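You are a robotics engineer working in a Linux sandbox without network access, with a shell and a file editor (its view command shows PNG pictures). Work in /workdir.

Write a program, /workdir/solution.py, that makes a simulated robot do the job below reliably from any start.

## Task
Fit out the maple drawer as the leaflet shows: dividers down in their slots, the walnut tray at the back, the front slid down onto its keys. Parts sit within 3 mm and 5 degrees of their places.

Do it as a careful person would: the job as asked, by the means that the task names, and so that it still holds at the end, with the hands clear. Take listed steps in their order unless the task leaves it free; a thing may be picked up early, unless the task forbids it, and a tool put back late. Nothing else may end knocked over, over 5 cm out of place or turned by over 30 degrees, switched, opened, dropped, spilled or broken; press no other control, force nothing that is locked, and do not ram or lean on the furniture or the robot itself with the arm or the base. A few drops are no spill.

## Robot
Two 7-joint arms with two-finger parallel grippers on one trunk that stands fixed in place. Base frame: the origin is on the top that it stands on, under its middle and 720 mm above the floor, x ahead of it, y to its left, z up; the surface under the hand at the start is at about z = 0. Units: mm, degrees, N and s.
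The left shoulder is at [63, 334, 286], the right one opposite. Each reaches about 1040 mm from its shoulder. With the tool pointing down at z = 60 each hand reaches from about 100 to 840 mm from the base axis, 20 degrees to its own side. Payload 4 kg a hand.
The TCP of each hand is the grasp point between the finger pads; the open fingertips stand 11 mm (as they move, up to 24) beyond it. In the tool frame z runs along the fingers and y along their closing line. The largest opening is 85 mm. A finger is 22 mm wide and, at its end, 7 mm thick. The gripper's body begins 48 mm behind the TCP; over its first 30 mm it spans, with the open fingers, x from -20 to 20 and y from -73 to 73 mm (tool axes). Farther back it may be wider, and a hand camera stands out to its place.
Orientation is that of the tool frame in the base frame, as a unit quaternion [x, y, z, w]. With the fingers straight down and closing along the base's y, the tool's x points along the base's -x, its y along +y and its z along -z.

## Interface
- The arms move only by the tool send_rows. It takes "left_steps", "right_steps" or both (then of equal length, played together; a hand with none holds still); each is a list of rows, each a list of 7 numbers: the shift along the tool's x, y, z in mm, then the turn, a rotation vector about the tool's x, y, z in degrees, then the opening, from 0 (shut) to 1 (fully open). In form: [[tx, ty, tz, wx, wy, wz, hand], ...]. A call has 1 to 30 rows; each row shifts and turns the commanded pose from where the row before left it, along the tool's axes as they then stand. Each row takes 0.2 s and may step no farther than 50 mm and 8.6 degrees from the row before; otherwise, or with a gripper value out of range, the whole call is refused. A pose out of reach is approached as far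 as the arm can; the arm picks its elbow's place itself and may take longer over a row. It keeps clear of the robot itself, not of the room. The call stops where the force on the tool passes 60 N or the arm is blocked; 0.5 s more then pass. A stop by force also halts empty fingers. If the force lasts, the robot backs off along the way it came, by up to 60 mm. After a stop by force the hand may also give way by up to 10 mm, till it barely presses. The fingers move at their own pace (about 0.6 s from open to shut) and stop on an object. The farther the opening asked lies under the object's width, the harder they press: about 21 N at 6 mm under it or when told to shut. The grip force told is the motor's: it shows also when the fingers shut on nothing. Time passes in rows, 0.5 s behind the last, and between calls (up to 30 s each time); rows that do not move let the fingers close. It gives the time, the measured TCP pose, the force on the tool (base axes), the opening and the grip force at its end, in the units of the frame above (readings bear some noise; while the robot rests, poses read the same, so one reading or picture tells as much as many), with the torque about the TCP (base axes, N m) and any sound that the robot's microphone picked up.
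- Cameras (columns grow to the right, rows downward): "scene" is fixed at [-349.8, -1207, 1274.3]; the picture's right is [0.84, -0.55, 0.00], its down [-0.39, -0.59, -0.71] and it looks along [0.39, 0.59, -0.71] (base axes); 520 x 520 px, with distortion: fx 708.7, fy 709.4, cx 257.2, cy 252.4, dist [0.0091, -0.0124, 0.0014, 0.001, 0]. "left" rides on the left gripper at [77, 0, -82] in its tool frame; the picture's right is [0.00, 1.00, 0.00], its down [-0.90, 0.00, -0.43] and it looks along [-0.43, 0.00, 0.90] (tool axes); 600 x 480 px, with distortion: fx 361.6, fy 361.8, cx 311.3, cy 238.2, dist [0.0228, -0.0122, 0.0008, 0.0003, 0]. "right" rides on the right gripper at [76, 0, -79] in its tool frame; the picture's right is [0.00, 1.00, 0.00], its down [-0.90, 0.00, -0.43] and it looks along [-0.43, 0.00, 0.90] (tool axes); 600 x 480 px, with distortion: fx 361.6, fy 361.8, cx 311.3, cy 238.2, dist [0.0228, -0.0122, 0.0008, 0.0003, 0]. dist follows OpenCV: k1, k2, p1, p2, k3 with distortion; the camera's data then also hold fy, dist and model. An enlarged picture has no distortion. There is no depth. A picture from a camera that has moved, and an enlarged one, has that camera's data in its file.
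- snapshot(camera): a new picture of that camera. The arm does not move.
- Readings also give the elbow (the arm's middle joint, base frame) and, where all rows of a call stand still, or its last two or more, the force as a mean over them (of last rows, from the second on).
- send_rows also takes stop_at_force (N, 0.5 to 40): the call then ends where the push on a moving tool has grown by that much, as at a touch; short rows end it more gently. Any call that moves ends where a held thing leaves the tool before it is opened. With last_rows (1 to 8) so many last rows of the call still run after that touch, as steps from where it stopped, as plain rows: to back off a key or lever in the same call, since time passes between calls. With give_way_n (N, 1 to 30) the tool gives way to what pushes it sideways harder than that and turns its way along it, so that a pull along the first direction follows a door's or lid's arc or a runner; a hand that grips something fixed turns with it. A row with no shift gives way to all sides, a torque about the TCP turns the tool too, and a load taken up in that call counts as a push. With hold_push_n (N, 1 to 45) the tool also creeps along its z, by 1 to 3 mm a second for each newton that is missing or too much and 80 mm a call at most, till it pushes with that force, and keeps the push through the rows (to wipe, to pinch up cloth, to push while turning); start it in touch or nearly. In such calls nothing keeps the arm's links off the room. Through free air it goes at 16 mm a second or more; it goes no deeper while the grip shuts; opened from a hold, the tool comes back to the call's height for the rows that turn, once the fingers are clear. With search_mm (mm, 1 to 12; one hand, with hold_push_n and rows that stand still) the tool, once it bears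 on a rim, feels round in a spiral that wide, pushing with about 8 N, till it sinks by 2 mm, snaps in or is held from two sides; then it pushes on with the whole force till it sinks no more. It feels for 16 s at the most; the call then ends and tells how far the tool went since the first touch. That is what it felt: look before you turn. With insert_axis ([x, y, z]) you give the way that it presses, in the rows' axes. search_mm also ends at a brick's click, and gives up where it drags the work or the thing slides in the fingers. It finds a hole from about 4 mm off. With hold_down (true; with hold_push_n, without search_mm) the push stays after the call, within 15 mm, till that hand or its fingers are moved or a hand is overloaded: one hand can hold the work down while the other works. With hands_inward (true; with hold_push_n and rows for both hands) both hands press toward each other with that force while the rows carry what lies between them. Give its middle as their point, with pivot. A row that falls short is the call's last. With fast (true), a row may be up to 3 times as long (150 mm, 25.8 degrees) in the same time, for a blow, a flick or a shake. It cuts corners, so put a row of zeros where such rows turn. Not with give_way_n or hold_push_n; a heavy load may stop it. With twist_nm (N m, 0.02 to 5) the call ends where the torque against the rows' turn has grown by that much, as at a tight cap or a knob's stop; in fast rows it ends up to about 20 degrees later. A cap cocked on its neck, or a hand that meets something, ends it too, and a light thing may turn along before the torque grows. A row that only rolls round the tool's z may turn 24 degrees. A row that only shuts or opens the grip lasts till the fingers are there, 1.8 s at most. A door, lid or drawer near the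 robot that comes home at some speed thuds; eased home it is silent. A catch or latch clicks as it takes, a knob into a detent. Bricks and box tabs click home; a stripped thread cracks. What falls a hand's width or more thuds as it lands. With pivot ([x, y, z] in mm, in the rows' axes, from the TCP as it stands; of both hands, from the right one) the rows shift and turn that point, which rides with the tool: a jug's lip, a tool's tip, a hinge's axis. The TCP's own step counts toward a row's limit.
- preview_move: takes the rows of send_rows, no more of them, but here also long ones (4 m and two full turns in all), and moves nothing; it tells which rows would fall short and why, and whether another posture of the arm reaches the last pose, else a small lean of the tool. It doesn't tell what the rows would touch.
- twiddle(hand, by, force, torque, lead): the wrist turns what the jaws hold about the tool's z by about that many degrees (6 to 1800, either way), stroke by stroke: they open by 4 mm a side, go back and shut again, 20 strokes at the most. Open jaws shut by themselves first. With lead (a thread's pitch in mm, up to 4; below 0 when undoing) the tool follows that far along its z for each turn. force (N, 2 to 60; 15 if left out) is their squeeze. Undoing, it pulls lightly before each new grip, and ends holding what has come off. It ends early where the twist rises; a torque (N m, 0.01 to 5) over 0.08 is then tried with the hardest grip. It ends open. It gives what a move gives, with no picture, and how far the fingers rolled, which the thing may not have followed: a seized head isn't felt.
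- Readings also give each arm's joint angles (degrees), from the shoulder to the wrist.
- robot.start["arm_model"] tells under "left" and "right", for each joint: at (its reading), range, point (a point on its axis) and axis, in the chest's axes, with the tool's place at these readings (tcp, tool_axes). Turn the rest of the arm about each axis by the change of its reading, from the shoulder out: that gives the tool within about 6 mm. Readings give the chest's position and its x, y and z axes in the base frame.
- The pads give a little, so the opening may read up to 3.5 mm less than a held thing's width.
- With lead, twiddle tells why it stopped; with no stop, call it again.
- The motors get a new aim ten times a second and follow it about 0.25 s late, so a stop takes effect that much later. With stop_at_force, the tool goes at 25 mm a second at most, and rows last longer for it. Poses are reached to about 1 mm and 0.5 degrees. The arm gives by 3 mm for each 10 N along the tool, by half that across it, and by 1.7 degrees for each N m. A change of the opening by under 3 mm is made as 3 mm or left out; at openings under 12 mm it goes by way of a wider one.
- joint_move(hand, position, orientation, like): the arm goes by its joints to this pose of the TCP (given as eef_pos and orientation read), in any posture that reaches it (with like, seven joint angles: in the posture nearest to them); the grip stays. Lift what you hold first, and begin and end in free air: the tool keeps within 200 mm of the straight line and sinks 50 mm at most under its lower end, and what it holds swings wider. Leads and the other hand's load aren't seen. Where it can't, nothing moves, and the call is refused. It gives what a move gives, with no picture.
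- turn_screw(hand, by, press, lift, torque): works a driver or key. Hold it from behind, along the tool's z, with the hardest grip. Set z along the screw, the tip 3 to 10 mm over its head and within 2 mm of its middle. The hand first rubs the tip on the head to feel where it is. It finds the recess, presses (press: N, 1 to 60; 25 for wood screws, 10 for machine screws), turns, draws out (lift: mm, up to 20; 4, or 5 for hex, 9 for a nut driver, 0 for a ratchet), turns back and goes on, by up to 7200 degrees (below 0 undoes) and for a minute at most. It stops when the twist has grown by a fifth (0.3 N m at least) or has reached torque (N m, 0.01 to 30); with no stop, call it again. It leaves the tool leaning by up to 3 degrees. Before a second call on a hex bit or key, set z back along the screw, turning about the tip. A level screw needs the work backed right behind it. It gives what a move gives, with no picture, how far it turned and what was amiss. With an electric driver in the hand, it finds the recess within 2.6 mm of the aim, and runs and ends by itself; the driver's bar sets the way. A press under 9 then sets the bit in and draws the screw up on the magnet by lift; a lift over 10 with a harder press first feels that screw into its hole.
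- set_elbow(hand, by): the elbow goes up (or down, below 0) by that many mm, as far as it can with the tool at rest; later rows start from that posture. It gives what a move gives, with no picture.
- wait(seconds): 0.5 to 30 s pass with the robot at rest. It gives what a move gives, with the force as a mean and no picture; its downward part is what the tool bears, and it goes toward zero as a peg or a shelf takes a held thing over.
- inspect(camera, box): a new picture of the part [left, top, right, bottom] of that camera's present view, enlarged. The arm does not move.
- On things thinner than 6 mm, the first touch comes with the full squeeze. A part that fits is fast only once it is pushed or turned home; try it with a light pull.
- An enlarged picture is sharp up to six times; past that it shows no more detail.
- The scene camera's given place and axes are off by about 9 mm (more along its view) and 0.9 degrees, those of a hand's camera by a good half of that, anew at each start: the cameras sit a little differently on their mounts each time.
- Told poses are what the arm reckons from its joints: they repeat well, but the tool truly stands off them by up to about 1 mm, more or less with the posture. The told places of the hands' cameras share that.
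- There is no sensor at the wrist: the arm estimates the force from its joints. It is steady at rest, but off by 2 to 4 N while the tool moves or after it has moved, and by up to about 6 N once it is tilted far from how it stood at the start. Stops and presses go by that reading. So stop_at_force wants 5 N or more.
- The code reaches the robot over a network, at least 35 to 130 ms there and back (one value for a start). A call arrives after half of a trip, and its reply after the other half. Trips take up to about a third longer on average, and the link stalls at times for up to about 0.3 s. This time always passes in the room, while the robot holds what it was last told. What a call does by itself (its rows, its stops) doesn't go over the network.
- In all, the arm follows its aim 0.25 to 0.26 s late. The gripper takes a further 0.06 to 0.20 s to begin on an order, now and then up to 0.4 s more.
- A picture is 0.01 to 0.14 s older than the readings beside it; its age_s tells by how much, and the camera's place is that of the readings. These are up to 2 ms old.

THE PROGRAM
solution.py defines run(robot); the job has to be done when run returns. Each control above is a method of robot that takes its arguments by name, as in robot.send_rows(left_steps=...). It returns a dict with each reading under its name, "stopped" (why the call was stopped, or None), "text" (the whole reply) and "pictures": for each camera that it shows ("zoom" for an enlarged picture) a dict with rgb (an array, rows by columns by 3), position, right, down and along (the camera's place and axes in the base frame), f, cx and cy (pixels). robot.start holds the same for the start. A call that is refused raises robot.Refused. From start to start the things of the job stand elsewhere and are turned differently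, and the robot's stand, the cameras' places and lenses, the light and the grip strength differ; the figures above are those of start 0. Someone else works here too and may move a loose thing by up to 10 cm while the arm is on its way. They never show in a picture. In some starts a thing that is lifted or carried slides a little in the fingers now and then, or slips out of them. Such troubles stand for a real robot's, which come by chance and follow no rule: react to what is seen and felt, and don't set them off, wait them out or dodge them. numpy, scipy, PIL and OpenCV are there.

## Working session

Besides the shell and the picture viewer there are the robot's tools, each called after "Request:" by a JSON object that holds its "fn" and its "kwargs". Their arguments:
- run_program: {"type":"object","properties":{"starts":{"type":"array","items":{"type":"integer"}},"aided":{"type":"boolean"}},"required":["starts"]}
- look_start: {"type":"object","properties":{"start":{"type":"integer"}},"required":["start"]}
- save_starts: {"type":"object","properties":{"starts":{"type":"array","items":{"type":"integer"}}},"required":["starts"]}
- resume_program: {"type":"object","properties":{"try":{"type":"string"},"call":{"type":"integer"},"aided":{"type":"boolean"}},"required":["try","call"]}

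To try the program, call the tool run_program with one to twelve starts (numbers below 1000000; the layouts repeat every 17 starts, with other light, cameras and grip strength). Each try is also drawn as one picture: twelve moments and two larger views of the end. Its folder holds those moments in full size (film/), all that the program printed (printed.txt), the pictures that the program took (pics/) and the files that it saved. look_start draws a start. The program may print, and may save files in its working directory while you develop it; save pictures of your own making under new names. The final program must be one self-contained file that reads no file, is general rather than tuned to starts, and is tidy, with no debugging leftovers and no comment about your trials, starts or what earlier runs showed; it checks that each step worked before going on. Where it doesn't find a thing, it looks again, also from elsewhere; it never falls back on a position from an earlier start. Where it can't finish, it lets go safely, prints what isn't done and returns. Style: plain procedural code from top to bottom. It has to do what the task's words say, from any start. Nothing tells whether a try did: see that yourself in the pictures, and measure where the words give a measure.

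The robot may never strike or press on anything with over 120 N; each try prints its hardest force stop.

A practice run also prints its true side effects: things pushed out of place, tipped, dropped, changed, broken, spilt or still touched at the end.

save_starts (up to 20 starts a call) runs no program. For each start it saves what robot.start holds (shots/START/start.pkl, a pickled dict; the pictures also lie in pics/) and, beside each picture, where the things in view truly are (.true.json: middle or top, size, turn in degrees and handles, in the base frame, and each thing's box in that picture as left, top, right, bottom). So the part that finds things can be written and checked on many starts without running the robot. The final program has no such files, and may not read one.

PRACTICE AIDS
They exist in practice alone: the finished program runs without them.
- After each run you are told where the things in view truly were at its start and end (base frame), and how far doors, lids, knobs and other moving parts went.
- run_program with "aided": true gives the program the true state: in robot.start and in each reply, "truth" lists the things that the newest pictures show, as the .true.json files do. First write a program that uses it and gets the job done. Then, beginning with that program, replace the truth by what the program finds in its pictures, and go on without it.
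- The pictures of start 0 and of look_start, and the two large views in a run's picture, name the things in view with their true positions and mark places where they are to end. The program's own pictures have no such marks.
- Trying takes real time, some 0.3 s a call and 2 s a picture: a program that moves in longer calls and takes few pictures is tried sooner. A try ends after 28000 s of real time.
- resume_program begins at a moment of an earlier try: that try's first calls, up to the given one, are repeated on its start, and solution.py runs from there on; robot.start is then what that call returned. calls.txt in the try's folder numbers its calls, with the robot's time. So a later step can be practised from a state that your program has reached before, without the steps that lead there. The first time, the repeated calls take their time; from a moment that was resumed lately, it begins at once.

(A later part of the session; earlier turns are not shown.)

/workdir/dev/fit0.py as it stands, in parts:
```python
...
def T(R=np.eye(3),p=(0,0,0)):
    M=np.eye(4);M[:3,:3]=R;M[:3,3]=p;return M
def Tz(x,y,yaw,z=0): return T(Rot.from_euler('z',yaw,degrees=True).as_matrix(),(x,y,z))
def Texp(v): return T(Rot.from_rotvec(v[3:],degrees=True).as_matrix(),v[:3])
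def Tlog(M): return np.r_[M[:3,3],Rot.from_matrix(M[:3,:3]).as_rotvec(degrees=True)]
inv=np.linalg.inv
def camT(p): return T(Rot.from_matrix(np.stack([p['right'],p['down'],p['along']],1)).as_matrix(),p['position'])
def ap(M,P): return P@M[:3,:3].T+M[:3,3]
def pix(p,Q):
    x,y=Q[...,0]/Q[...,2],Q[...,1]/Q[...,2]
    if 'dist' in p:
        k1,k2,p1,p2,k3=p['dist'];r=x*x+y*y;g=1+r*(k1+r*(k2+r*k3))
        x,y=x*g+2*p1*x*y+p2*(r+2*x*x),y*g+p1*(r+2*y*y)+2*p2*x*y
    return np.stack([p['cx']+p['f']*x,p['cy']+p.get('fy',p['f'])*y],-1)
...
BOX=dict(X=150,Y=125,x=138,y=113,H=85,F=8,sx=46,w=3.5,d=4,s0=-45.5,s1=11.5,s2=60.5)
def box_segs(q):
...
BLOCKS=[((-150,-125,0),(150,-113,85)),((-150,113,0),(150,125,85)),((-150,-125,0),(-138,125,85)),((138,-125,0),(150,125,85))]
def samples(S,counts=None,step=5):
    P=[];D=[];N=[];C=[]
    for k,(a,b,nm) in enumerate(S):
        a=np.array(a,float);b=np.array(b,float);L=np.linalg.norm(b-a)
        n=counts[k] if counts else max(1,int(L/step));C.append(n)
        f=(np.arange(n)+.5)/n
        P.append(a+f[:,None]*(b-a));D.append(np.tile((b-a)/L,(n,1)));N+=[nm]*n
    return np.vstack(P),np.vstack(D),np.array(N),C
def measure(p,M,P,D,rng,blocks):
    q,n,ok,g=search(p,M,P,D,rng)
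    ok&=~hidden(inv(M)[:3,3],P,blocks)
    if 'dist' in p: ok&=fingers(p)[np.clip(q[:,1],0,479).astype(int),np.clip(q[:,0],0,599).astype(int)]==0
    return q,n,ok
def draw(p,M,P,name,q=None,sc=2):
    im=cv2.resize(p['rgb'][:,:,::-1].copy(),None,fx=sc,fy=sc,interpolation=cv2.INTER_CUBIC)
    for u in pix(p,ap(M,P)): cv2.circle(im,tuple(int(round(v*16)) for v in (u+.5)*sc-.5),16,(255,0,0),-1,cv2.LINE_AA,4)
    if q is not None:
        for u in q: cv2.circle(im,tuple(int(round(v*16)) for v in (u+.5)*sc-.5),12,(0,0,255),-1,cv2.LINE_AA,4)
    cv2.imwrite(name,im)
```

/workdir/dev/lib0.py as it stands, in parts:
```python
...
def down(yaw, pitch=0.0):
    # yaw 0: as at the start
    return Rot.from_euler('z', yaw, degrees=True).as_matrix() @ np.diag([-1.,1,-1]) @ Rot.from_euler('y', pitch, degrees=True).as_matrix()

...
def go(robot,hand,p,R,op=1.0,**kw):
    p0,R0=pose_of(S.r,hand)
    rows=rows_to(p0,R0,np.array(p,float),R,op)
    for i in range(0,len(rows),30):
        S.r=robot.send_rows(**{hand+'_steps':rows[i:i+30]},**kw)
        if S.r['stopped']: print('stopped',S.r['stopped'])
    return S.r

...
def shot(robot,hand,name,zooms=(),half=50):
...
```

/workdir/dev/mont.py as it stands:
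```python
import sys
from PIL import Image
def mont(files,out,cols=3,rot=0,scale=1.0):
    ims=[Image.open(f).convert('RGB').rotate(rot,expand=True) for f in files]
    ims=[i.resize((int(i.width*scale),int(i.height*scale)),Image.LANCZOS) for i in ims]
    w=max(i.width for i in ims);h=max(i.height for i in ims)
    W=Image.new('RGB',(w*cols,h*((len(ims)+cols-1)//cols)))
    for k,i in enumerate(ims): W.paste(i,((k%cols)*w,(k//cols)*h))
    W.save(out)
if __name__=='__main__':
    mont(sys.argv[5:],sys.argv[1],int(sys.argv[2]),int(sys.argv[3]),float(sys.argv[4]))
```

```bash
cd /workdir; cat > /tmp/b.py <<'EOF'
import sys;sys.path.insert(0,'/workdir/dev')
from fit0 import *
S=[s for s in pickle.load(open('runs/005_start4/shots.pkl','rb')) if s['name'][0] in 'LR']
Ms=pickle.load(open('/tmp/Ms.pkl','rb'))
def handeye(idx,Ms):
    f=lambda v:np.concatenate([Tlog(inv(T(np.eye(3),(0,0,85)))@inv(Tz(*v[6:9]))@camT(S[i]['pic'])@Texp(v[:6])@Ms[i]@T(np.eye(3),(0,0,85)))*[1,1,1,4,4,4] for i in idx])
    r=least_squares(f,np.r_[np.zeros(6),384,-41,2]);return r
X={}
for h,idx in(('left',[1,2,3,7,9,10,11]),('right',[13,14,15,16,17,21,22,23,24,25])):
    r=handeye(idx,Ms);print(r.x);X[h]=(Texp(r.x[:6]),Tz(*r.x[6:]))
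Ms=[inv(camT(s['pic'])@X[s['hand']][0])@X[s['hand']][1] for s in S]
q0=dict(BOX);q0.update(s0=-46.7,s1=12,s2=65,F=9)
P,D,N,C=samples(box_segs(q0))
keys=[k for k in BOX if k not in('X','H','d')]
for it in range(4):
    P,D,N,_=samples(box_segs(q0),C)
    obs=[measure(s['pic'],M,P,D,2,BLOCKS) for s,M in zip(S,Ms)]
    def f(v):
        q=dict(q0);q.update(zip(keys,v[:len(keys)]));P=samples(box_segs(q),C)[0]
        return np.concatenate([((pix(s['pic'],ap(M@Texp(u),P[ok]))-q[ok])*n[ok]).sum(1) for s,M,u,(q,n,ok) in zip(S,Ms,v[len(keys):].reshape(-1,6),obs)])
    r=least_squares(f,np.r_[[q0[k] for k in keys],np.zeros(6*len(S))],loss='cauchy',f_scale=.3,max_nfev=8)
    q0.update(zip(keys,r.x[:len(keys)]));Ms=[M@Texp(u) for M,u in zip(Ms,r.x[len(keys):].reshape(-1,6))]
    print({k:round(float(v),2) for k,v in q0.items()},np.median(abs(r.fun)))
pickle.dump(Ms,open('/tmp/Ms2.pkl','wb'))
for h,idx in(('left',range(13)),('right',range(13,26))):
    r=handeye(idx,Ms);print(r.x);print(r.fun.reshape(-1,6)/[1,1,1,4,4,4])
draw(S[1]['pic'],Ms[1],P[obs[1][2]],'/tmp/d.png',obs[1][0][obs[1][2]])
EOF
time python3 /tmp/b.py
```

```text
[  1.605   4.936  10.361  -0.201   0.422  -0.064 384.102 -40.999   2.074]
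[  2.92   -1.335   0.259   0.173   0.58    0.843 382.506 -42.047   2.129]
{'X': 150.0, 'Y': 125.07, 'x': 137.85, 'y': 112.83, 'H': 85.0, 'F': 9.27, 'sx': 45.88, 'w': 3.43, 'd': 4.0, 's0': -46.78, 's1': 11.99, 's2': 63.84} 0.11686638048146135
{'X': 150.0, 'Y': 125.07, 'x': 137.85, 'y': 112.83, 'H': 85.0, 'F': 9.28, 'sx': 45.88, 'w': 3.43, 'd': 4.0, 's0': -46.78, 's1': 11.99, 's2': 63.85} 0.10663303557676199
{'X': 150.0, 'Y': 125.07, 'x': 137.85, 'y': 112.83, 'H': 85.0, 'F': 9.29, 'sx': 45.88, 'w': 3.43, 'd': 4.0, 's0': -46.78, 's1': 11.99, 's2': 63.85} 0.1064244640073495
{'X': 150.0, 'Y': 125.08, 'x': 137.85, 'y': 112.83, 'H': 85.0, 'F': 9.29, 'sx': 45.88, 'w': 3.43, 'd': 4.0, 's0': -46.78, 's1': 11.99, 's2': 63.85} 0.10658195535576878
[  1.769   4.85   10.325  -0.217   0.411  -0.152 384.15  -41.01    2.158]
[[ 0.008 -0.173  0.033 -0.069  0.064  0.011]
 [-0.101  0.016 -0.18  -0.028 -0.01   0.008]
 [-0.227 -0.4    0.049 -0.124  0.05  -0.012]
 [ 0.129  0.247 -0.064 -0.075  0.001  0.   ]
 [ 0.114 -0.048  0.007 -0.022  0.062 -0.018]
 [ 0.006  0.01  -0.188 -0.05   0.052 -0.006]
 [ 0.025 -0.018 -0.032 -0.107  0.094  0.016]
 [-0.309  0.282  0.074 -0.094  0.04   0.02 ]
 [ 0.048  0.048  0.182 -0.041  0.144  0.002]
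 [-0.084 -0.045 -0.147  0.011  0.059 -0.011]
 [ 0.206  0.034  0.111 -0.032  0.128 -0.016]
 [-0.024 -0.012 -0.024 -0.053  0.053  0.003]
 [ 0.21   0.059 -0.035 -0.075  0.035  0.002]]
[  2.707  -1.355   0.193   0.175   0.625   0.742 382.529 -42.094   2.239]
[[-0.098 -0.101  0.247 -0.031  0.191 -0.008]
 [ 0.122 -0.107  0.002 -0.038  0.109 -0.007]
 [-0.576 -0.198 -0.358 -0.035  0.131 -0.008]
 [ 0.482  0.107  0.319  0.017  0.148 -0.02 ]
 [-0.06  -0.067  0.107 -0.018  0.107  0.023]
 [ 0.085 -0.238 -0.285 -0.032  0.123  0.002]
 [-0.298 -0.031 -0.205 -0.063  0.063  0.016]
 [ 0.411 -0.126  0.039  0.079  0.085  0.024]
 [ 0.202  0.119  0.002 -0.046  0.115 -0.001]
 [-0.151  0.127 -0.292 -0.066  0.18  -0.018]
 [ 0.379  0.38   0.136 -0.007  0.213  0.004]
 [-0.15  -0.243 -0.156 -0.031  0.223  0.006]
 [-0.349  0.379  0.046  0.012  0.223 -0.013]]
real	0m13.013s
user	0m16.893s
sys	0m0.308s
```

View /tmp/d.png

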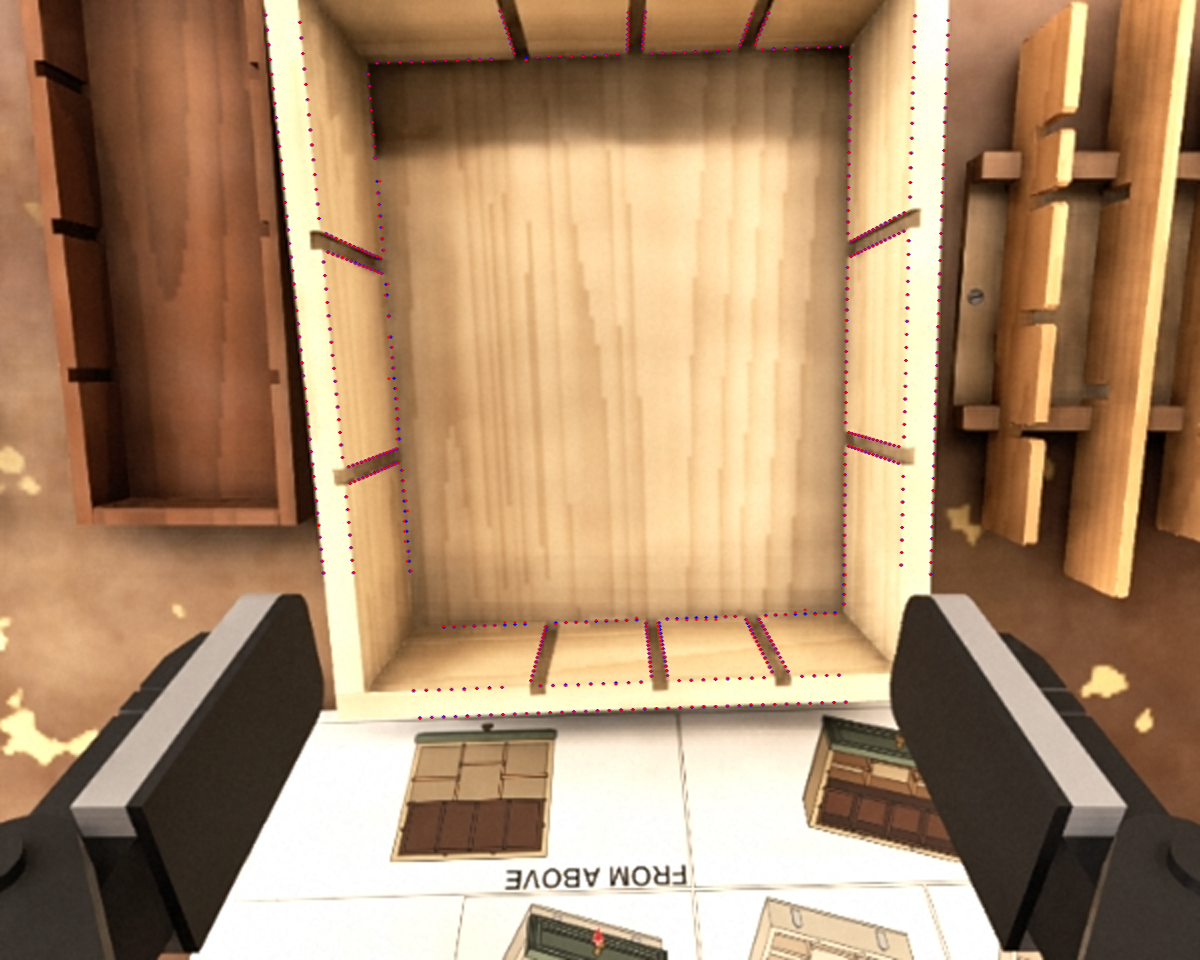

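```bash
cd /workdir; cat dev/lib0.py > solution.py; cat >> solution.py <<'EOF'
np.set_printoptions(precision=3,suppress=True,linewidth=200)
def cam(robot,hand):
    p=robot.inspect(camera=hand,box=[300,200,320,216])['pictures']['zoom']
    M=np.eye(4);M[:3,:3]=Rot.from_matrix(np.stack([p['right'],p['down'],p['along']],1)).as_matrix();M[:3,3]=p['position']
    Y=np.eye(4);a=np.radians(25.5);Y[:3,:3]=np.array([[0,1,0],[-np.cos(a),0,-np.sin(a)],[-np.sin(a),0,np.cos(a)]]).T;Y[:3,3]=[76.8,0,-81]
    return M@np.linalg.inv(Y)
def rel(A,B):
    M=np.linalg.inv(A)@B
    return np.r_[M[:3,3],Rot.from_matrix(M[:3,:3]).as_rotvec(degrees=True)]
def run(robot):
    import time
    S.r=robot.start
    go(robot,'left',[355,150,200],down(0))
    A=cam(robot,'left')
    def rep(t):
        print(t,rel(A,cam(robot,'left')),S.r['left_eef_pos'],S.r['left_ft_force'],S.r['t'],S.r['stopped'])
    for i in range(3):
        S.r=robot.wait(seconds=.5);rep('wait')
    A=cam(robot,'left')
    for i in range(2):
        S.r=robot.send_rows(left_steps=[[0,0,0,0,0,0,1]]);rep('zero')
    for i in range(4):
        S.r=robot.send_rows(left_steps=[[0,.2,0,0,0,0,1]]);rep('y.2')
    for i in range(4):
        S.r=robot.send_rows(left_steps=[[0,-.2,0,0,0,0,1]]);rep('y-.2')
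    for i in range(3):
        S.r=robot.send_rows(left_steps=[[0,0,0,0,0,.1,1]]);rep('yaw.1')
    for i in range(3):
        S.r=robot.send_rows(left_steps=[[0,0,0,0,0,-.1,1]]);rep('yaw-.1')
    for i in range(2):
        S.r=robot.send_rows(left_steps=[[0,0,20,0,0,0,1]]*2);rep('down40')
        S.r=robot.wait(seconds=.5);rep('wait')
    for i in range(3):
        S.r=robot.send_rows(left_steps=[[0,0,2,0,0,0,1]]*3,stop_at_force=6);rep('down6')
    shot(robot,'left','open')
    S.r=robot.send_rows(left_steps=[[0,0,0,0,0,0,.3]]);rep('op.3');print(S.r['left_opening'])
    shot(robot,'left','op3')
    go(robot,'left',[355,150,52],down(0),.3)
    shot(robot,'left','pre')
    A=cam(robot,'left')
    S.r=robot.send_rows(left_steps=[[0,0,0,0,0,0,0]]);rep('shut');print(S.r['text'])
    shot(robot,'left','held0',[[310,150,46]],60)
    go(robot,'left',[355,150,150],down(0),0);print(S.r['text'])
    shot(robot,'left','held1')
    go(robot,'right',[355,-100,200],down(-90),1)
    go(robot,'left',[384-46,-41,250],down(90),0);print(S.r['text'])
    shot(robot,'left','held2')
EOF
sed -i "s/    go(robot,'right',\[355,-100,200\],down(-90),1)/    go(robot,'right',[355,-500,350],down(0),1)/" solution.py
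```

```text
(no output)
```

Request:
{"fn": "run_program", "kwargs": {"starts": [4]}}

```text
start 4: the program ran to its end; ended at 46 s after 77 calls; force stops 0; side effects: drawer long0 is still touched; picture: runs/006_start4/film.png
truly, at the start (base frame, mm): maple drawer box middle [384.0, -44.0, 43.0], turned 2.0 degrees; long divider middle [355.0, 150.0, 26.0], turned 0.0 degrees; long divider middle [355.0, 240.0, 26.0], turned 0.0 degrees; cross divider middle [355.0, 195.0, 26.0], turned 0.0 degrees; cross divider middle [355.0, 285.0, 26.0], turned 0.0 degrees; side divider middle [240.0, -415.0, 26.0], turned -90.0 degrees; side divider middle [326.0, -415.0, 26.0], turned -90.0 degrees; middle divider middle [283.0, -415.0, 26.0], turned -90.0 degrees; walnut top tray middle [329.0, -248.0, 17.0], turned 0.0 degrees; walnut slat middle [369.0, -415.0, 20.0], turned -90.0 degrees; walnut slat middle [412.0, -415.0, 20.0], turned -90.0 degrees; walnut slat middle [455.0, -415.0, 20.0], turned -90.0 degrees; sage drawer front middle [362.0, 460.0, 53.0], turned 11.0 degrees; drawer leaflet middle [665.0, -7.0, 133.0], turned -88.0 degrees
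truly, at the end (base frame, mm): maple drawer box middle [384.0, -44.0, 43.0], turned 2.0 degrees; long divider middle [338.0, -41.0, 224.0], turned 90.0 degrees; long divider middle [355.0, 240.0, 26.0], turned 0.0 degrees; cross divider middle [355.0, 195.0, 26.0], turned 0.0 degrees; cross divider middle [355.0, 285.0, 26.0], turned 0.0 degrees; side divider middle [240.0, -415.0, 26.0], turned -90.0 degrees; side divider middle [326.0, -415.0, 26.0], turned -90.0 degrees; middle divider middle [283.0, -415.0, 26.0], turned -90.0 degrees; walnut top tray middle [329.0, -248.0, 17.0], turned 0.0 degrees; walnut slat middle [369.0, -415.0, 20.0], turned -90.0 degrees; walnut slat middle [412.0, -415.0, 20.0], turned -90.0 degrees; walnut slat middle [455.0, -415.0, 20.0], turned -90.0 degrees; sage drawer front middle [362.0, 460.0, 53.0], turned 11.0 degrees; drawer leaflet middle [665.0, -7.0, 133.0], turned -88.0 degrees
93  0.012 -0.005  0.031] [355.1, 150.5, 102.0] [0.1, 1.7, -0.3] 30.7 None
25.6
shut [ 0.011  0.011  0.11  -0.001  0.008 -0.007] [355.2, 149.7, 51.9] [-0.5, 0.5, -2.6] 35.6 None
t: 35.6
left_eef_pos: [355.2, 149.7, 51.9]
left_orientation: [0.0, 1.0, 0.0, 0.0]
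left_ft_force: [-0.5, 0.5, -2.6]
left_mean force: [-0.32, -0.23, -2.6]
left_ft_torque: [-0.06, 0.16, 0.14]
left_opening: 6.0
left_grip_force: 29.5
left_joint angles: [13.2, 33.6, -24.5, 124.0, 29.3, 27.9, 119.7]
left_elbow: [286.0, 283.0, 637.9]
right_eef_pos: [455.2, -296.7, 347.8]
right_orientation: [0.0, 1.0, 0.0, 0.0]
right_ft_force: [0.0, 0.1, 0.3]
right_mean force: [-0.01, 0.01, 0.26]
right_ft_torque: [-0.02, -0.01, -0.04]
right_opening: 85.2
right_grip_force: 0.2
right_joint angles: [-44.3, 30.8, -81.6, 84.2, 30.4, 90.7, 144.4]
right_elbow: [202.8, -484.1, 650.0]
left joints allow a turn about the tool's z of: [100.0, -360.0]
chest position: [-0.1, -0.2, 285.9]
chest axes: [[1.0, 0.0, 0.0], [0.0, 1.0, 0.0], [0.0, 0.0, 1.0]]
t: 38.2
left_eef_pos: [354.8, 150.3, 150.3]
left_orientation: [0.0, 1.0, 0.0, 0.001]
left_ft_force: [0.3, 0.7, -0.7]
left_ft_torque: [0.0, 0.14, -0.03]
left_opening: 6.0
left_grip_force: 29.7
left_joint angles: [4.2, 21.5, -34.7, 117.7, 17.0, 45.5, 131.0]
left_elbow: [211.0, 324.9, 679.0]
right_eef_pos: [455.2, -296.7, 347.8]
right_orientation: [0.0, 1.0, 0.0, -0.001]
right_ft_force: [-0.1, 0.0, 0.2]
right_ft_torque: [0.0, -0.03, -0.03]
right_opening: 85.2
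right_grip_force: 0.1
right_joint angles: [-44.3, 30.8, -81.6, 84.2, 30.4, 90.7, 144.4]
right_elbow: [203.1, -485.0, 650.1]
left joints allow a turn about the tool's z of: [110.0, -360.0]
chest position: [-0.1, -0.2, 285.9]
chest axes: [[1.0, 0.0, 0.0], [0.0, 1.0, 0.0], [0.0, 0.0, 1.0]]
t: 45.0
left_eef_pos: [337.6, -41.1, 248.8]
left_orientation: [-0.707, 0.707, 0.002, 0.0]
left_ft_force: [0.3, 2.0, -2.1]
left_ft_torque: [-0.25, 0.31, 0.27]
left_opening: 6.0
left_grip_force: 29.5
left_joint angles: [41.8, 25.1, -16.7, 86.4, 7.4, 69.8, 30.4]
left_elbow: [196.0, 216.1, 668.2]
right_eef_pos: [355.7, -500.5, 350.6]
right_orientation: [0.0, 1.0, 0.0, 0.0]
right_ft_force: [-0.3, 0.7, 0.5]
right_ft_torque: [-0.23, -0.14, 0.01]
right_opening: 85.2
right_grip_force: 0.0
right_joint angles: [-88.2, 37.7, -103.7, 92.7, 36.7, 96.2, 165.7]
right_elbow: [55.0, -582.9, 621.9]
left joints allow a turn about the tool's z of: [190.0, -270.0]
chest position: [-0.1, -0.2, 285.9]
chest axes: [[1.0, 0.0, 0.0], [0.0, 1.0, 0.0], [0.0, 0.0, 1.0]]
```

```bash
cd /workdir/runs/006_start4; head -28 printed.txt; python3 ../../dev/mont.py /tmp/m1.png 3 0 1 op3.png pre.png held0.png held0_z0.png held1.png held2.png
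```

```text
wait [-0.307 -0.026 -0.307  0.03  -0.005 -0.011] [354.7, 150.7, 199.6] [1.0, -1.7, 0.4] 2.9 None
wait [-0.307 -0.016 -0.307  0.028 -0.005 -0.018] [354.7, 150.7, 199.6] [1.0, -1.7, 0.4] 4.1 None
wait [-0.307 -0.021 -0.307  0.027 -0.005 -0.012] [354.6, 150.7, 199.6] [1.0, -1.7, 0.4] 5.3 None
zero [ 0.  0.  0. -0.  0.  0.] [354.7, 150.7, 199.6] [1.0, -1.7, 0.4] 6.3 None
zero [-0.     0.004 -0.    -0.003 -0.    -0.   ] [354.7, 150.7, 199.6] [1.0, -1.6, 0.4] 7.1 None
y.2 [-0.     0.004 -0.    -0.003 -0.    -0.   ] [354.7, 150.7, 199.6] [1.0, -1.7, 0.4] 8.0 None
y.2 [ 0.  0.  0. -0.  0.  0.] [354.7, 150.7, 199.6] [1.0, -1.7, 0.4] 8.9 None
y.2 [ 0.  0.  0. -0.  0.  0.] [354.7, 150.7, 199.6] [1.0, -1.7, 0.3] 9.8 None
y.2 [ 0.  0.  0. -0.  0.  0.] [354.7, 150.7, 199.6] [1.1, -1.7, 0.3] 10.7 None
y-.2 [ 0.  0.  0. -0.  0.  0.] [354.7, 150.7, 199.6] [1.0, -1.7, 0.3] 11.6 None
y-.2 [ 0.    -0.004  0.    -0.     0.     0.003] [354.7, 150.7, 199.6] [1.0, -1.7, 0.4] 12.5 None
y-.2 [ 0.    -0.004  0.    -0.     0.     0.003] [354.6, 150.7, 199.6] [1.1, -1.7, 0.3] 13.3 None
y-.2 [ 0.    -0.004  0.    -0.     0.     0.003] [354.6, 150.7, 199.6] [0.9, -1.6, 0.3] 14.2 None
yaw.1 [-0.     0.    -0.    -0.003 -0.     0.003] [354.6, 150.7, 199.6] [1.0, -1.7, 0.3] 15.1 None
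yaw.1 [-0.     0.    -0.    -0.003 -0.     0.003] [354.6, 150.7, 199.6] [1.0, -1.7, 0.3] 16.0 None
yaw.1 [ 0.    -0.004  0.    -0.     0.     0.003] [354.6, 150.7, 199.6] [0.9, -1.7, 0.4] 16.9 None
yaw-.1 [ 0.    -0.004  0.    -0.     0.     0.003] [354.6, 150.7, 199.6] [1.0, -1.7, 0.4] 17.8 None
yaw-.1 [ 0.    -0.004  0.    -0.     0.     0.003] [354.7, 150.7, 199.6] [1.0, -1.7, 0.4] 18.7 None
yaw-.1 [ 0.    -0.004  0.    -0.     0.     0.003] [354.7, 150.7, 199.6] [1.0, -1.7, 0.4] 19.6 None
down40 [-0.523 -0.604 40.317 -0.023  0.013  0.053] [354.8, 150.4, 159.7] [0.3, 1.1, -0.7] 20.7 None
wait [-0.596 -0.603 40.048 -0.007 -0.038  0.035] [354.8, 150.1, 160.0] [0.4, 0.6, -0.8] 21.9 None
down40 [-0.926 -0.355 79.651  0.     0.038  0.018] [355.4, 150.7, 119.8] [1.5, 0.0, 0.5] 23.0 None
wait [-0.906 -0.277 79.975  0.015 -0.018  0.019] [355.4, 150.6, 119.6] [-0.1, 0.3, 0.0] 24.2 None
down6 [-0.668 -0.385 85.517  0.008  0.013  0.035] [355.3, 150.5, 113.9] [-0.2, -0.1, 0.4] 25.4 None
down6 [-0.782 -0.577 91.61   0.004  0.008  0.038] [355.2, 150.3, 108.3] [0.2, -0.2, -0.6] 26.7 None
down6 [-0.57  -0.355 97.927 -0.008  0.02   0.038] [355.0, 150.5, 102.0] [0.1, 1.7, -0.3] 28.0 None
op.3 [-0.706 -0.374 97.793  0.012 -0.005  0.031] [355.1, 150.5, 102.0] [0.1, 1.7, -0.3] 30.7 None
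25.6
```

View /tmp/m1.png

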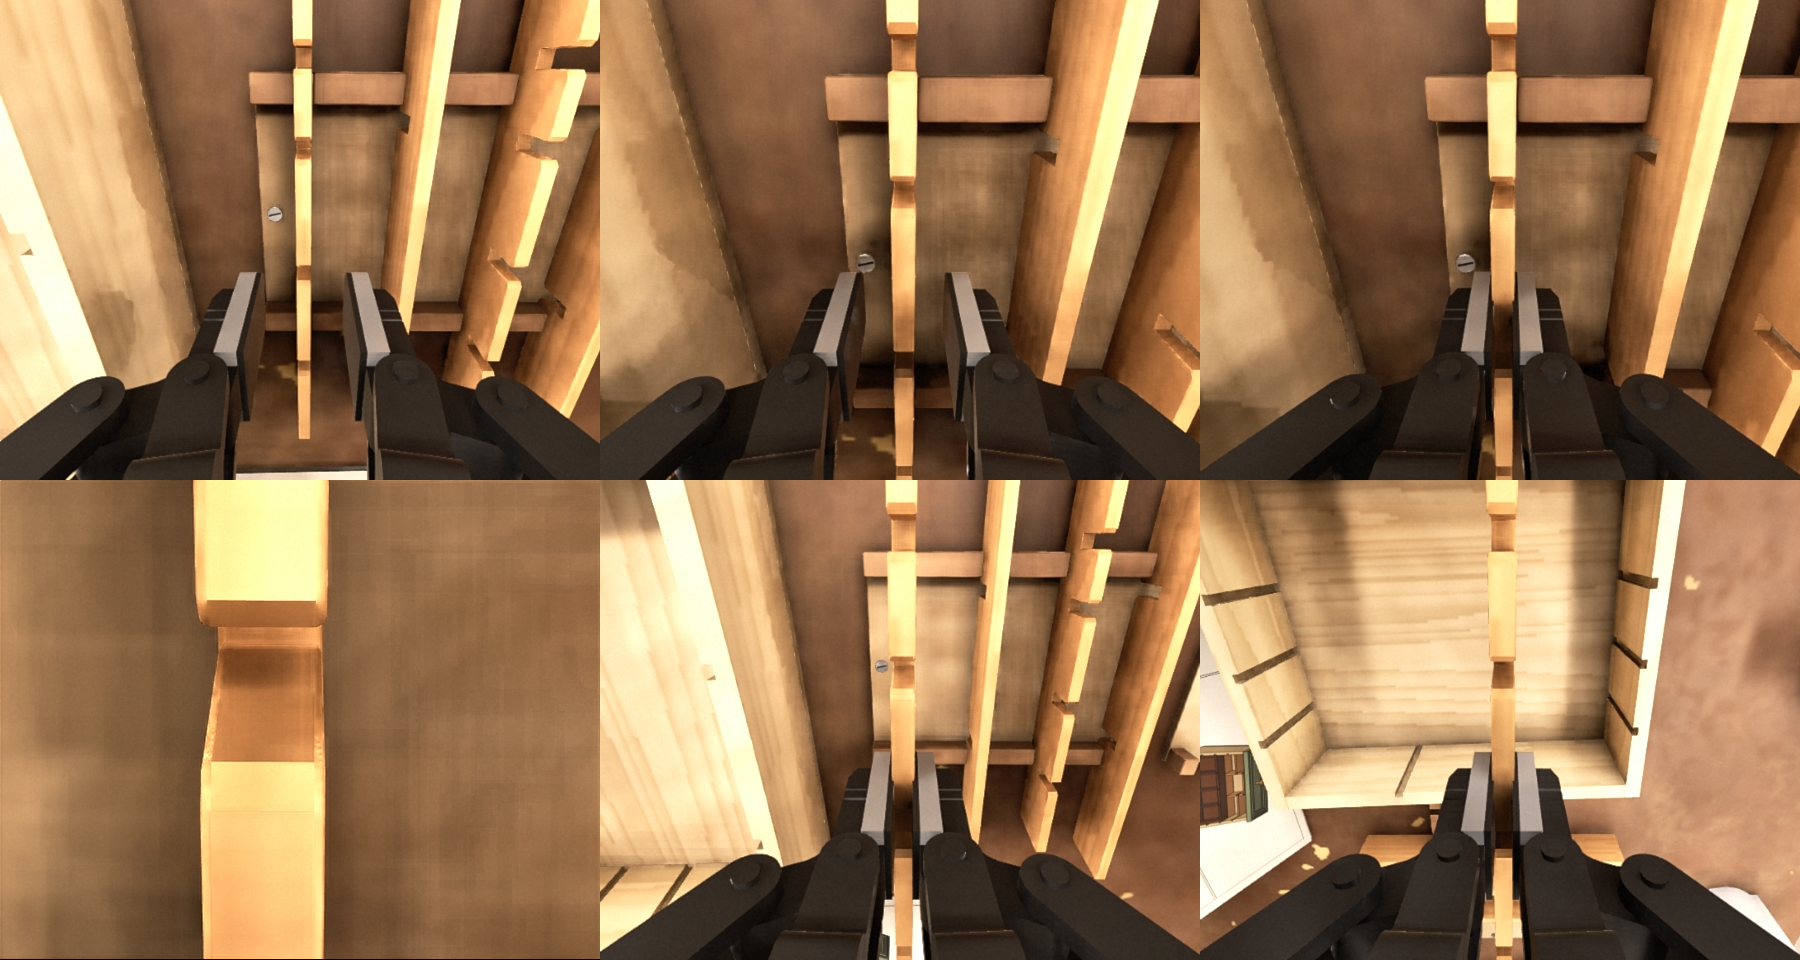

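```bash
cd /workdir; python3 - <<'EOF'
s=open('solution.py').read()
s=s[:s.index('def run(robot)')]
open('dev/lib1.py','w').write(s)
EOF
cat dev/lib1.py > solution.py; cat >> solution.py <<'EOF'
def run(robot):
    S.r=robot.start
    go(robot,'right',[355,-500,350],down(0),1)
    go(robot,'left',[338,-41,200],down(90))
    S.r=robot.wait(seconds=1)
    A=cam(robot,'left')
    def rep(t):
        a=rel(A,cam(robot,'left'))
        S.r=robot.wait(seconds=.5)
        print(t,a.round(2),rel(A,cam(robot,'left')).round(2),S.r['left_ft_force'])
    def rows(R,**k): S.r=robot.send_rows(left_steps=[list(map(float,r))+[1] for r in R],**k)
    for i in range(6): rows([[0,.4,0,0,0,0]]);rep('y.4')
    for i in range(6): rows([[0,-.4,0,0,0,0]]);rep('y-.4')
    for i in range(3): rows([[0,1,0,0,0,0]]);rep('y1')
    for i in range(3): rows([[0,-1,0,0,0,0]]);rep('y-1')
    for i in range(3): rows([[0,0,0,0,0,.3]]);rep('w.3')
    for i in range(3): rows([[0,0,0,0,0,-.3]]);rep('w-.3')
    for d in (0,0,0,.3,.3,.3,-.3,-.3,-.3): rows([[0,0,-6,0,0,0],[0,d,0,0,0,0],[0,0,3,0,0,0],[0,0,3,0,0,0],[0]*6]);rep(f'updown {d}')
    for d in (0,0,.3,.3,-.3,-.3): rows([[0,2,0,0,0,0],[0,-3.5,0,0,0,0],[0,2.5,0,0,0,0],[0,-1.5,0,0,0,0],[0,.5+d,0,0,0,0],[0]*6]);rep(f'dither {d}')
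EOF
```

```text
(no output)
```

Request:
{"fn": "run_program", "kwargs": {"starts": [4]}}

```text
start 4: the program ran to its end; ended at 102 s after 160 calls; force stops 0; side effects: none; picture: runs/007_start4/film.png
truly, at the start (base frame, mm): maple drawer box middle [384.0, -44.0, 43.0], turned 2.0 degrees; long divider middle [355.0, 150.0, 26.0], turned 0.0 degrees; long divider middle [355.0, 240.0, 26.0], turned 0.0 degrees; cross divider middle [355.0, 195.0, 26.0], turned 0.0 degrees; cross divider middle [355.0, 285.0, 26.0], turned 0.0 degrees; side divider middle [240.0, -415.0, 26.0], turned -90.0 degrees; side divider middle [326.0, -415.0, 26.0], turned -90.0 degrees; middle divider middle [283.0, -415.0, 26.0], turned -90.0 degrees; walnut top tray middle [329.0, -248.0, 17.0], turned 0.0 degrees; walnut slat middle [369.0, -415.0, 20.0], turned -90.0 degrees; walnut slat middle [412.0, -415.0, 20.0], turned -90.0 degrees; walnut slat middle [455.0, -415.0, 20.0], turned -90.0 degrees; sage drawer front middle [362.0, 460.0, 53.0], turned 11.0 degrees; drawer leaflet middle [665.0, -7.0, 133.0], turned -88.0 degrees
truly, at the end (base frame, mm): maple drawer box middle [384.0, -44.0, 43.0], turned 2.0 degrees; long divider middle [355.0, 150.0, 26.0], turned 0.0 degrees; long divider middle [355.0, 240.0, 26.0], turned 0.0 degrees; cross divider middle [355.0, 195.0, 26.0], turned 0.0 degrees; cross divider middle [355.0, 285.0, 26.0], turned 0.0 degrees; side divider middle [240.0, -415.0, 26.0], turned -90.0 degrees; side divider middle [326.0, -415.0, 26.0], turned -90.0 degrees; middle divider middle [283.0, -415.0, 26.0], turned -90.0 degrees; walnut top tray middle [329.0, -248.0, 17.0], turned 0.0 degrees; walnut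 slat middle [369.0, -415.0, 20.0], turned -90.0 degrees; walnut slat middle [412.0, -415.0, 20.0], turned -90.0 degrees; walnut slat middle [455.0, -415.0, 20.0], turned -90.0 degrees; sage drawer front middle [362.0, 460.0, 53.0], turned 11.0 degrees; drawer leaflet middle [665.0, -7.0, 133.0], turned -88.0 degrees
-0.01] [ 0.24  2.91  0.31  0.01  0.01 -0.02] [0.7, -1.4, -2.0]
y-1 [ 0.33  1.81  0.31 -0.    0.01 -0.01] [ 0.33  1.9   0.31  0.    0.01 -0.01] [0.3, -0.9, -1.3]
y-1 [ 0.1   0.94  0.19 -0.   -0.01 -0.03] [ 0.2   1.02  0.19  0.   -0.   -0.02] [1.0, 1.5, -1.9]
y-1 [ 0.1  -0.08  0.2   0.    0.   -0.02] [ 0.11  0.    0.21  0.01  0.01 -0.01] [1.1, 1.9, -0.6]
w.3 [ 0.21 -0.    0.21  0.01  0.01 -0.01] [ 0.21 -0.    0.21  0.01  0.01 -0.01] [1.1, 1.9, -0.6]
w.3 [ 0.11 -0.25  0.1  -0.    0.    0.48] [ 0.1  -0.26  0.1  -0.   -0.    0.49] [1.0, 0.2, -0.5]
w.3 [ 0.21 -0.26  0.1  -0.    0.    0.49] [ 0.1  -0.26  0.1  -0.   -0.    0.49] [1.1, 0.2, -0.4]
w-.3 [ 0.11 -0.26  0.1  -0.    0.    0.49] [ 0.11 -0.25  0.1  -0.    0.    0.49] [1.1, 0.3, -0.5]
w-.3 [ 0.19 -0.12  0.39  0.02 -0.01 -0.  ] [ 0.09 -0.11  0.39  0.02 -0.01 -0.01] [-1.6, -0.7, -0.8]
w-.3 [ 0.09 -0.11  0.39  0.02 -0.01 -0.01] [ 0.09 -0.11  0.39  0.02 -0.01 -0.01] [-1.6, -0.8, -0.8]
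updown 0 [-0.13  0.01 -0.13  0.01 -0.02 -0.01] [-0.1   0.12 -0.1   0.   -0.   -0.02] [1.1, 0.3, -0.4]
updown 0 [-0.31  0.24  0.09 -0.01 -0.01 -0.02] [-0.3   0.23 -0.    0.   -0.   -0.02] [-0.1, 0.6, -0.2]
updown 0 [-0.62  0.34  0.08 -0.01 -0.01 -0.02] [-0.6   0.33 -0.1   0.   -0.   -0.02] [1.6, 0.4, -0.4]
updown 0.3 [ 0.08  0.24  0.08 -0.01 -0.02 -0.02] [ 0.1   0.22 -0.1   0.   -0.   -0.02] [0.8, 0.5, 0.5]
updown 0.3 [-0.13  0.74  0.06 -0.01 -0.03 -0.02] [-0.11  0.72 -0.12  0.   -0.01 -0.02] [0.8, 1.3, -0.6]
updown 0.3 [-0.43  0.84 -0.34 -0.01 -0.03 -0.02] [-0.41  0.82 -0.42  0.   -0.01 -0.02] [0.8, 1.1, -0.9]
updown -0.3 [-0.33  0.64  0.07 -0.01 -0.02 -0.02] [-0.31  0.62 -0.02  0.   -0.01 -0.02] [0.8, 1.4, -0.1]
updown -0.3 [-0.43  0.64 -0.14 -0.01 -0.03 -0.02] [-0.41  0.62 -0.32  0.   -0.01 -0.02] [0.4, 2.2, -1.9]
updown -0.3 [ 0.1   0.02 -0.   -0.   -0.   -0.01] [ 0.13 -0.01 -0.18  0.01  0.02 -0.01] [1.9, 0.8, -0.1]
dither 0 [ 0.12 -0.1   0.02  0.01  0.01 -0.01] [ 0.02 -0.1   0.02  0.01  0.02 -0.01] [-0.7, 1.2, -3.8]
dither 0 [-0.17  0.3   0.22  0.01  0.02 -0.01] [-0.17  0.3   0.22  0.01  0.02 -0.01] [1.7, 2.1, 0.6]
dither 0.3 [-0.28  0.11 -0.08  0.01  0.02 -0.01] [-0.27  0.1  -0.08  0.01  0.02 -0.01] [0.4, 0.9, -1.6]
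dither 0.3 [ 0.02  0.41 -0.29  0.01  0.01 -0.02] [ 0.01  0.42 -0.19 -0.    0.01 -0.01] [1.1, 1.6, -2.0]
dither -0.3 [ 0.21  0.03  0.01 -0.01  0.01 -0.01] [ 0.21  0.01 -0.09  0.    0.01 -0.01] [0.5, -0.5, -1.0]
dither -0.3 [ 0.21  0.02  0.11 -0.    0.01 -0.01] [ 0.21 -0.09  0.11  0.    0.01 -0.01] [0.8, 0.9, -2.1]
```

```bash
cd /workdir; cat $(ls -d runs/*|tail -1)/printed.txt | head -20
```

```text
y.4 [-0.01  0.01 -0.01 -0.01 -0.01 -0.  ] [-0.01  0.01 -0.01 -0.   -0.01 -0.  ] [0.6, 1.3, -2.1]
y.4 [ 0.33  0.87 -0.07  0.03  0.02 -0.  ] [ 0.32  0.88  0.02  0.02  0.01 -0.01] [0.8, 1.2, -1.7]
y.4 [ 0.32  0.88 -0.08  0.02  0.01 -0.01] [ 0.32  0.89 -0.08  0.01  0.01 -0.01] [0.8, 1.3, -1.7]
y.4 [ 0.22  1.77  0.41  0.02  0.01 -0.  ] [ 0.11  1.78  0.4   0.02 -0.   -0.01] [2.0, 1.5, -0.4]
y.4 [ 0.11  1.78  0.4   0.02 -0.   -0.01] [ 0.11  1.79  0.4   0.02 -0.   -0.01] [2.1, 1.4, -0.2]
y.4 [ 0.11  1.79  0.4   0.02 -0.   -0.01] [ 0.11  1.78  0.4   0.02 -0.   -0.01] [2.1, 1.4, -0.3]
y-.4 [ 0.11  1.69  0.4   0.02 -0.   -0.01] [ 0.11  1.78  0.4   0.02  0.   -0.01] [2.1, 1.4, -0.3]
y-.4 [ 0.11  1.78  0.4   0.02 -0.   -0.01] [ 0.11  1.78  0.4   0.02 -0.   -0.01] [2.1, 1.3, -0.3]
y-.4 [ 0.1   0.76  0.1  -0.01  0.   -0.03] [ 0.1   0.84  0.1  -0.01  0.   -0.02] [-1.0, 1.2, -0.7]
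y-.4 [ 0.2   0.84  0.1  -0.01  0.   -0.02] [ 0.2   0.84  0.1  -0.01  0.   -0.02] [-0.9, 1.3, -0.7]
y-.4 [ 0.1   0.84  0.1  -0.01  0.   -0.02] [ 0.1   0.84  0.1  -0.01  0.   -0.02] [-0.9, 1.2, -0.7]
y-.4 [-0.01 -0.18  0.29  0.01 -0.01 -0.03] [-0.   -0.11  0.2   0.02 -0.   -0.02] [-0.2, -0.5, -0.1]
y1 [ 0.02  0.98  0.21  0.02  0.01 -0.01] [-0.09  0.9   0.2   0.01 -0.   -0.02] [-0.1, -1.2, -2.5]
y1 [0.12 1.87 0.11 0.01 0.01 0.01] [ 0.11  1.9   0.2  -0.01  0.    0.  ] [-0.3, -0.1, -2.4]
y1 [ 0.34  2.99  0.32  0.01  0.02 -0.01] [ 0.24  2.91  0.31  0.01  0.01 -0.02] [0.7, -1.4, -2.0]
y-1 [ 0.33  1.81  0.31 -0.    0.01 -0.01] [ 0.33  1.9   0.31  0.    0.01 -0.01] [0.3, -0.9, -1.3]
y-1 [ 0.1   0.94  0.19 -0.   -0.01 -0.03] [ 0.2   1.02  0.19  0.   -0.   -0.02] [1.0, 1.5, -1.9]
y-1 [ 0.1  -0.08  0.2   0.    0.   -0.02] [ 0.11  0.    0.21  0.01  0.01 -0.01] [1.1, 1.9, -0.6]
w.3 [ 0.21 -0.    0.21  0.01  0.01 -0.01] [ 0.21 -0.    0.21  0.01  0.01 -0.01] [1.1, 1.9, -0.6]
w.3 [ 0.11 -0.25  0.1  -0.    0.    0.48] [ 0.1  -0.26  0.1  -0.   -0.    0.49] [1.0, 0.2, -0.5]
```

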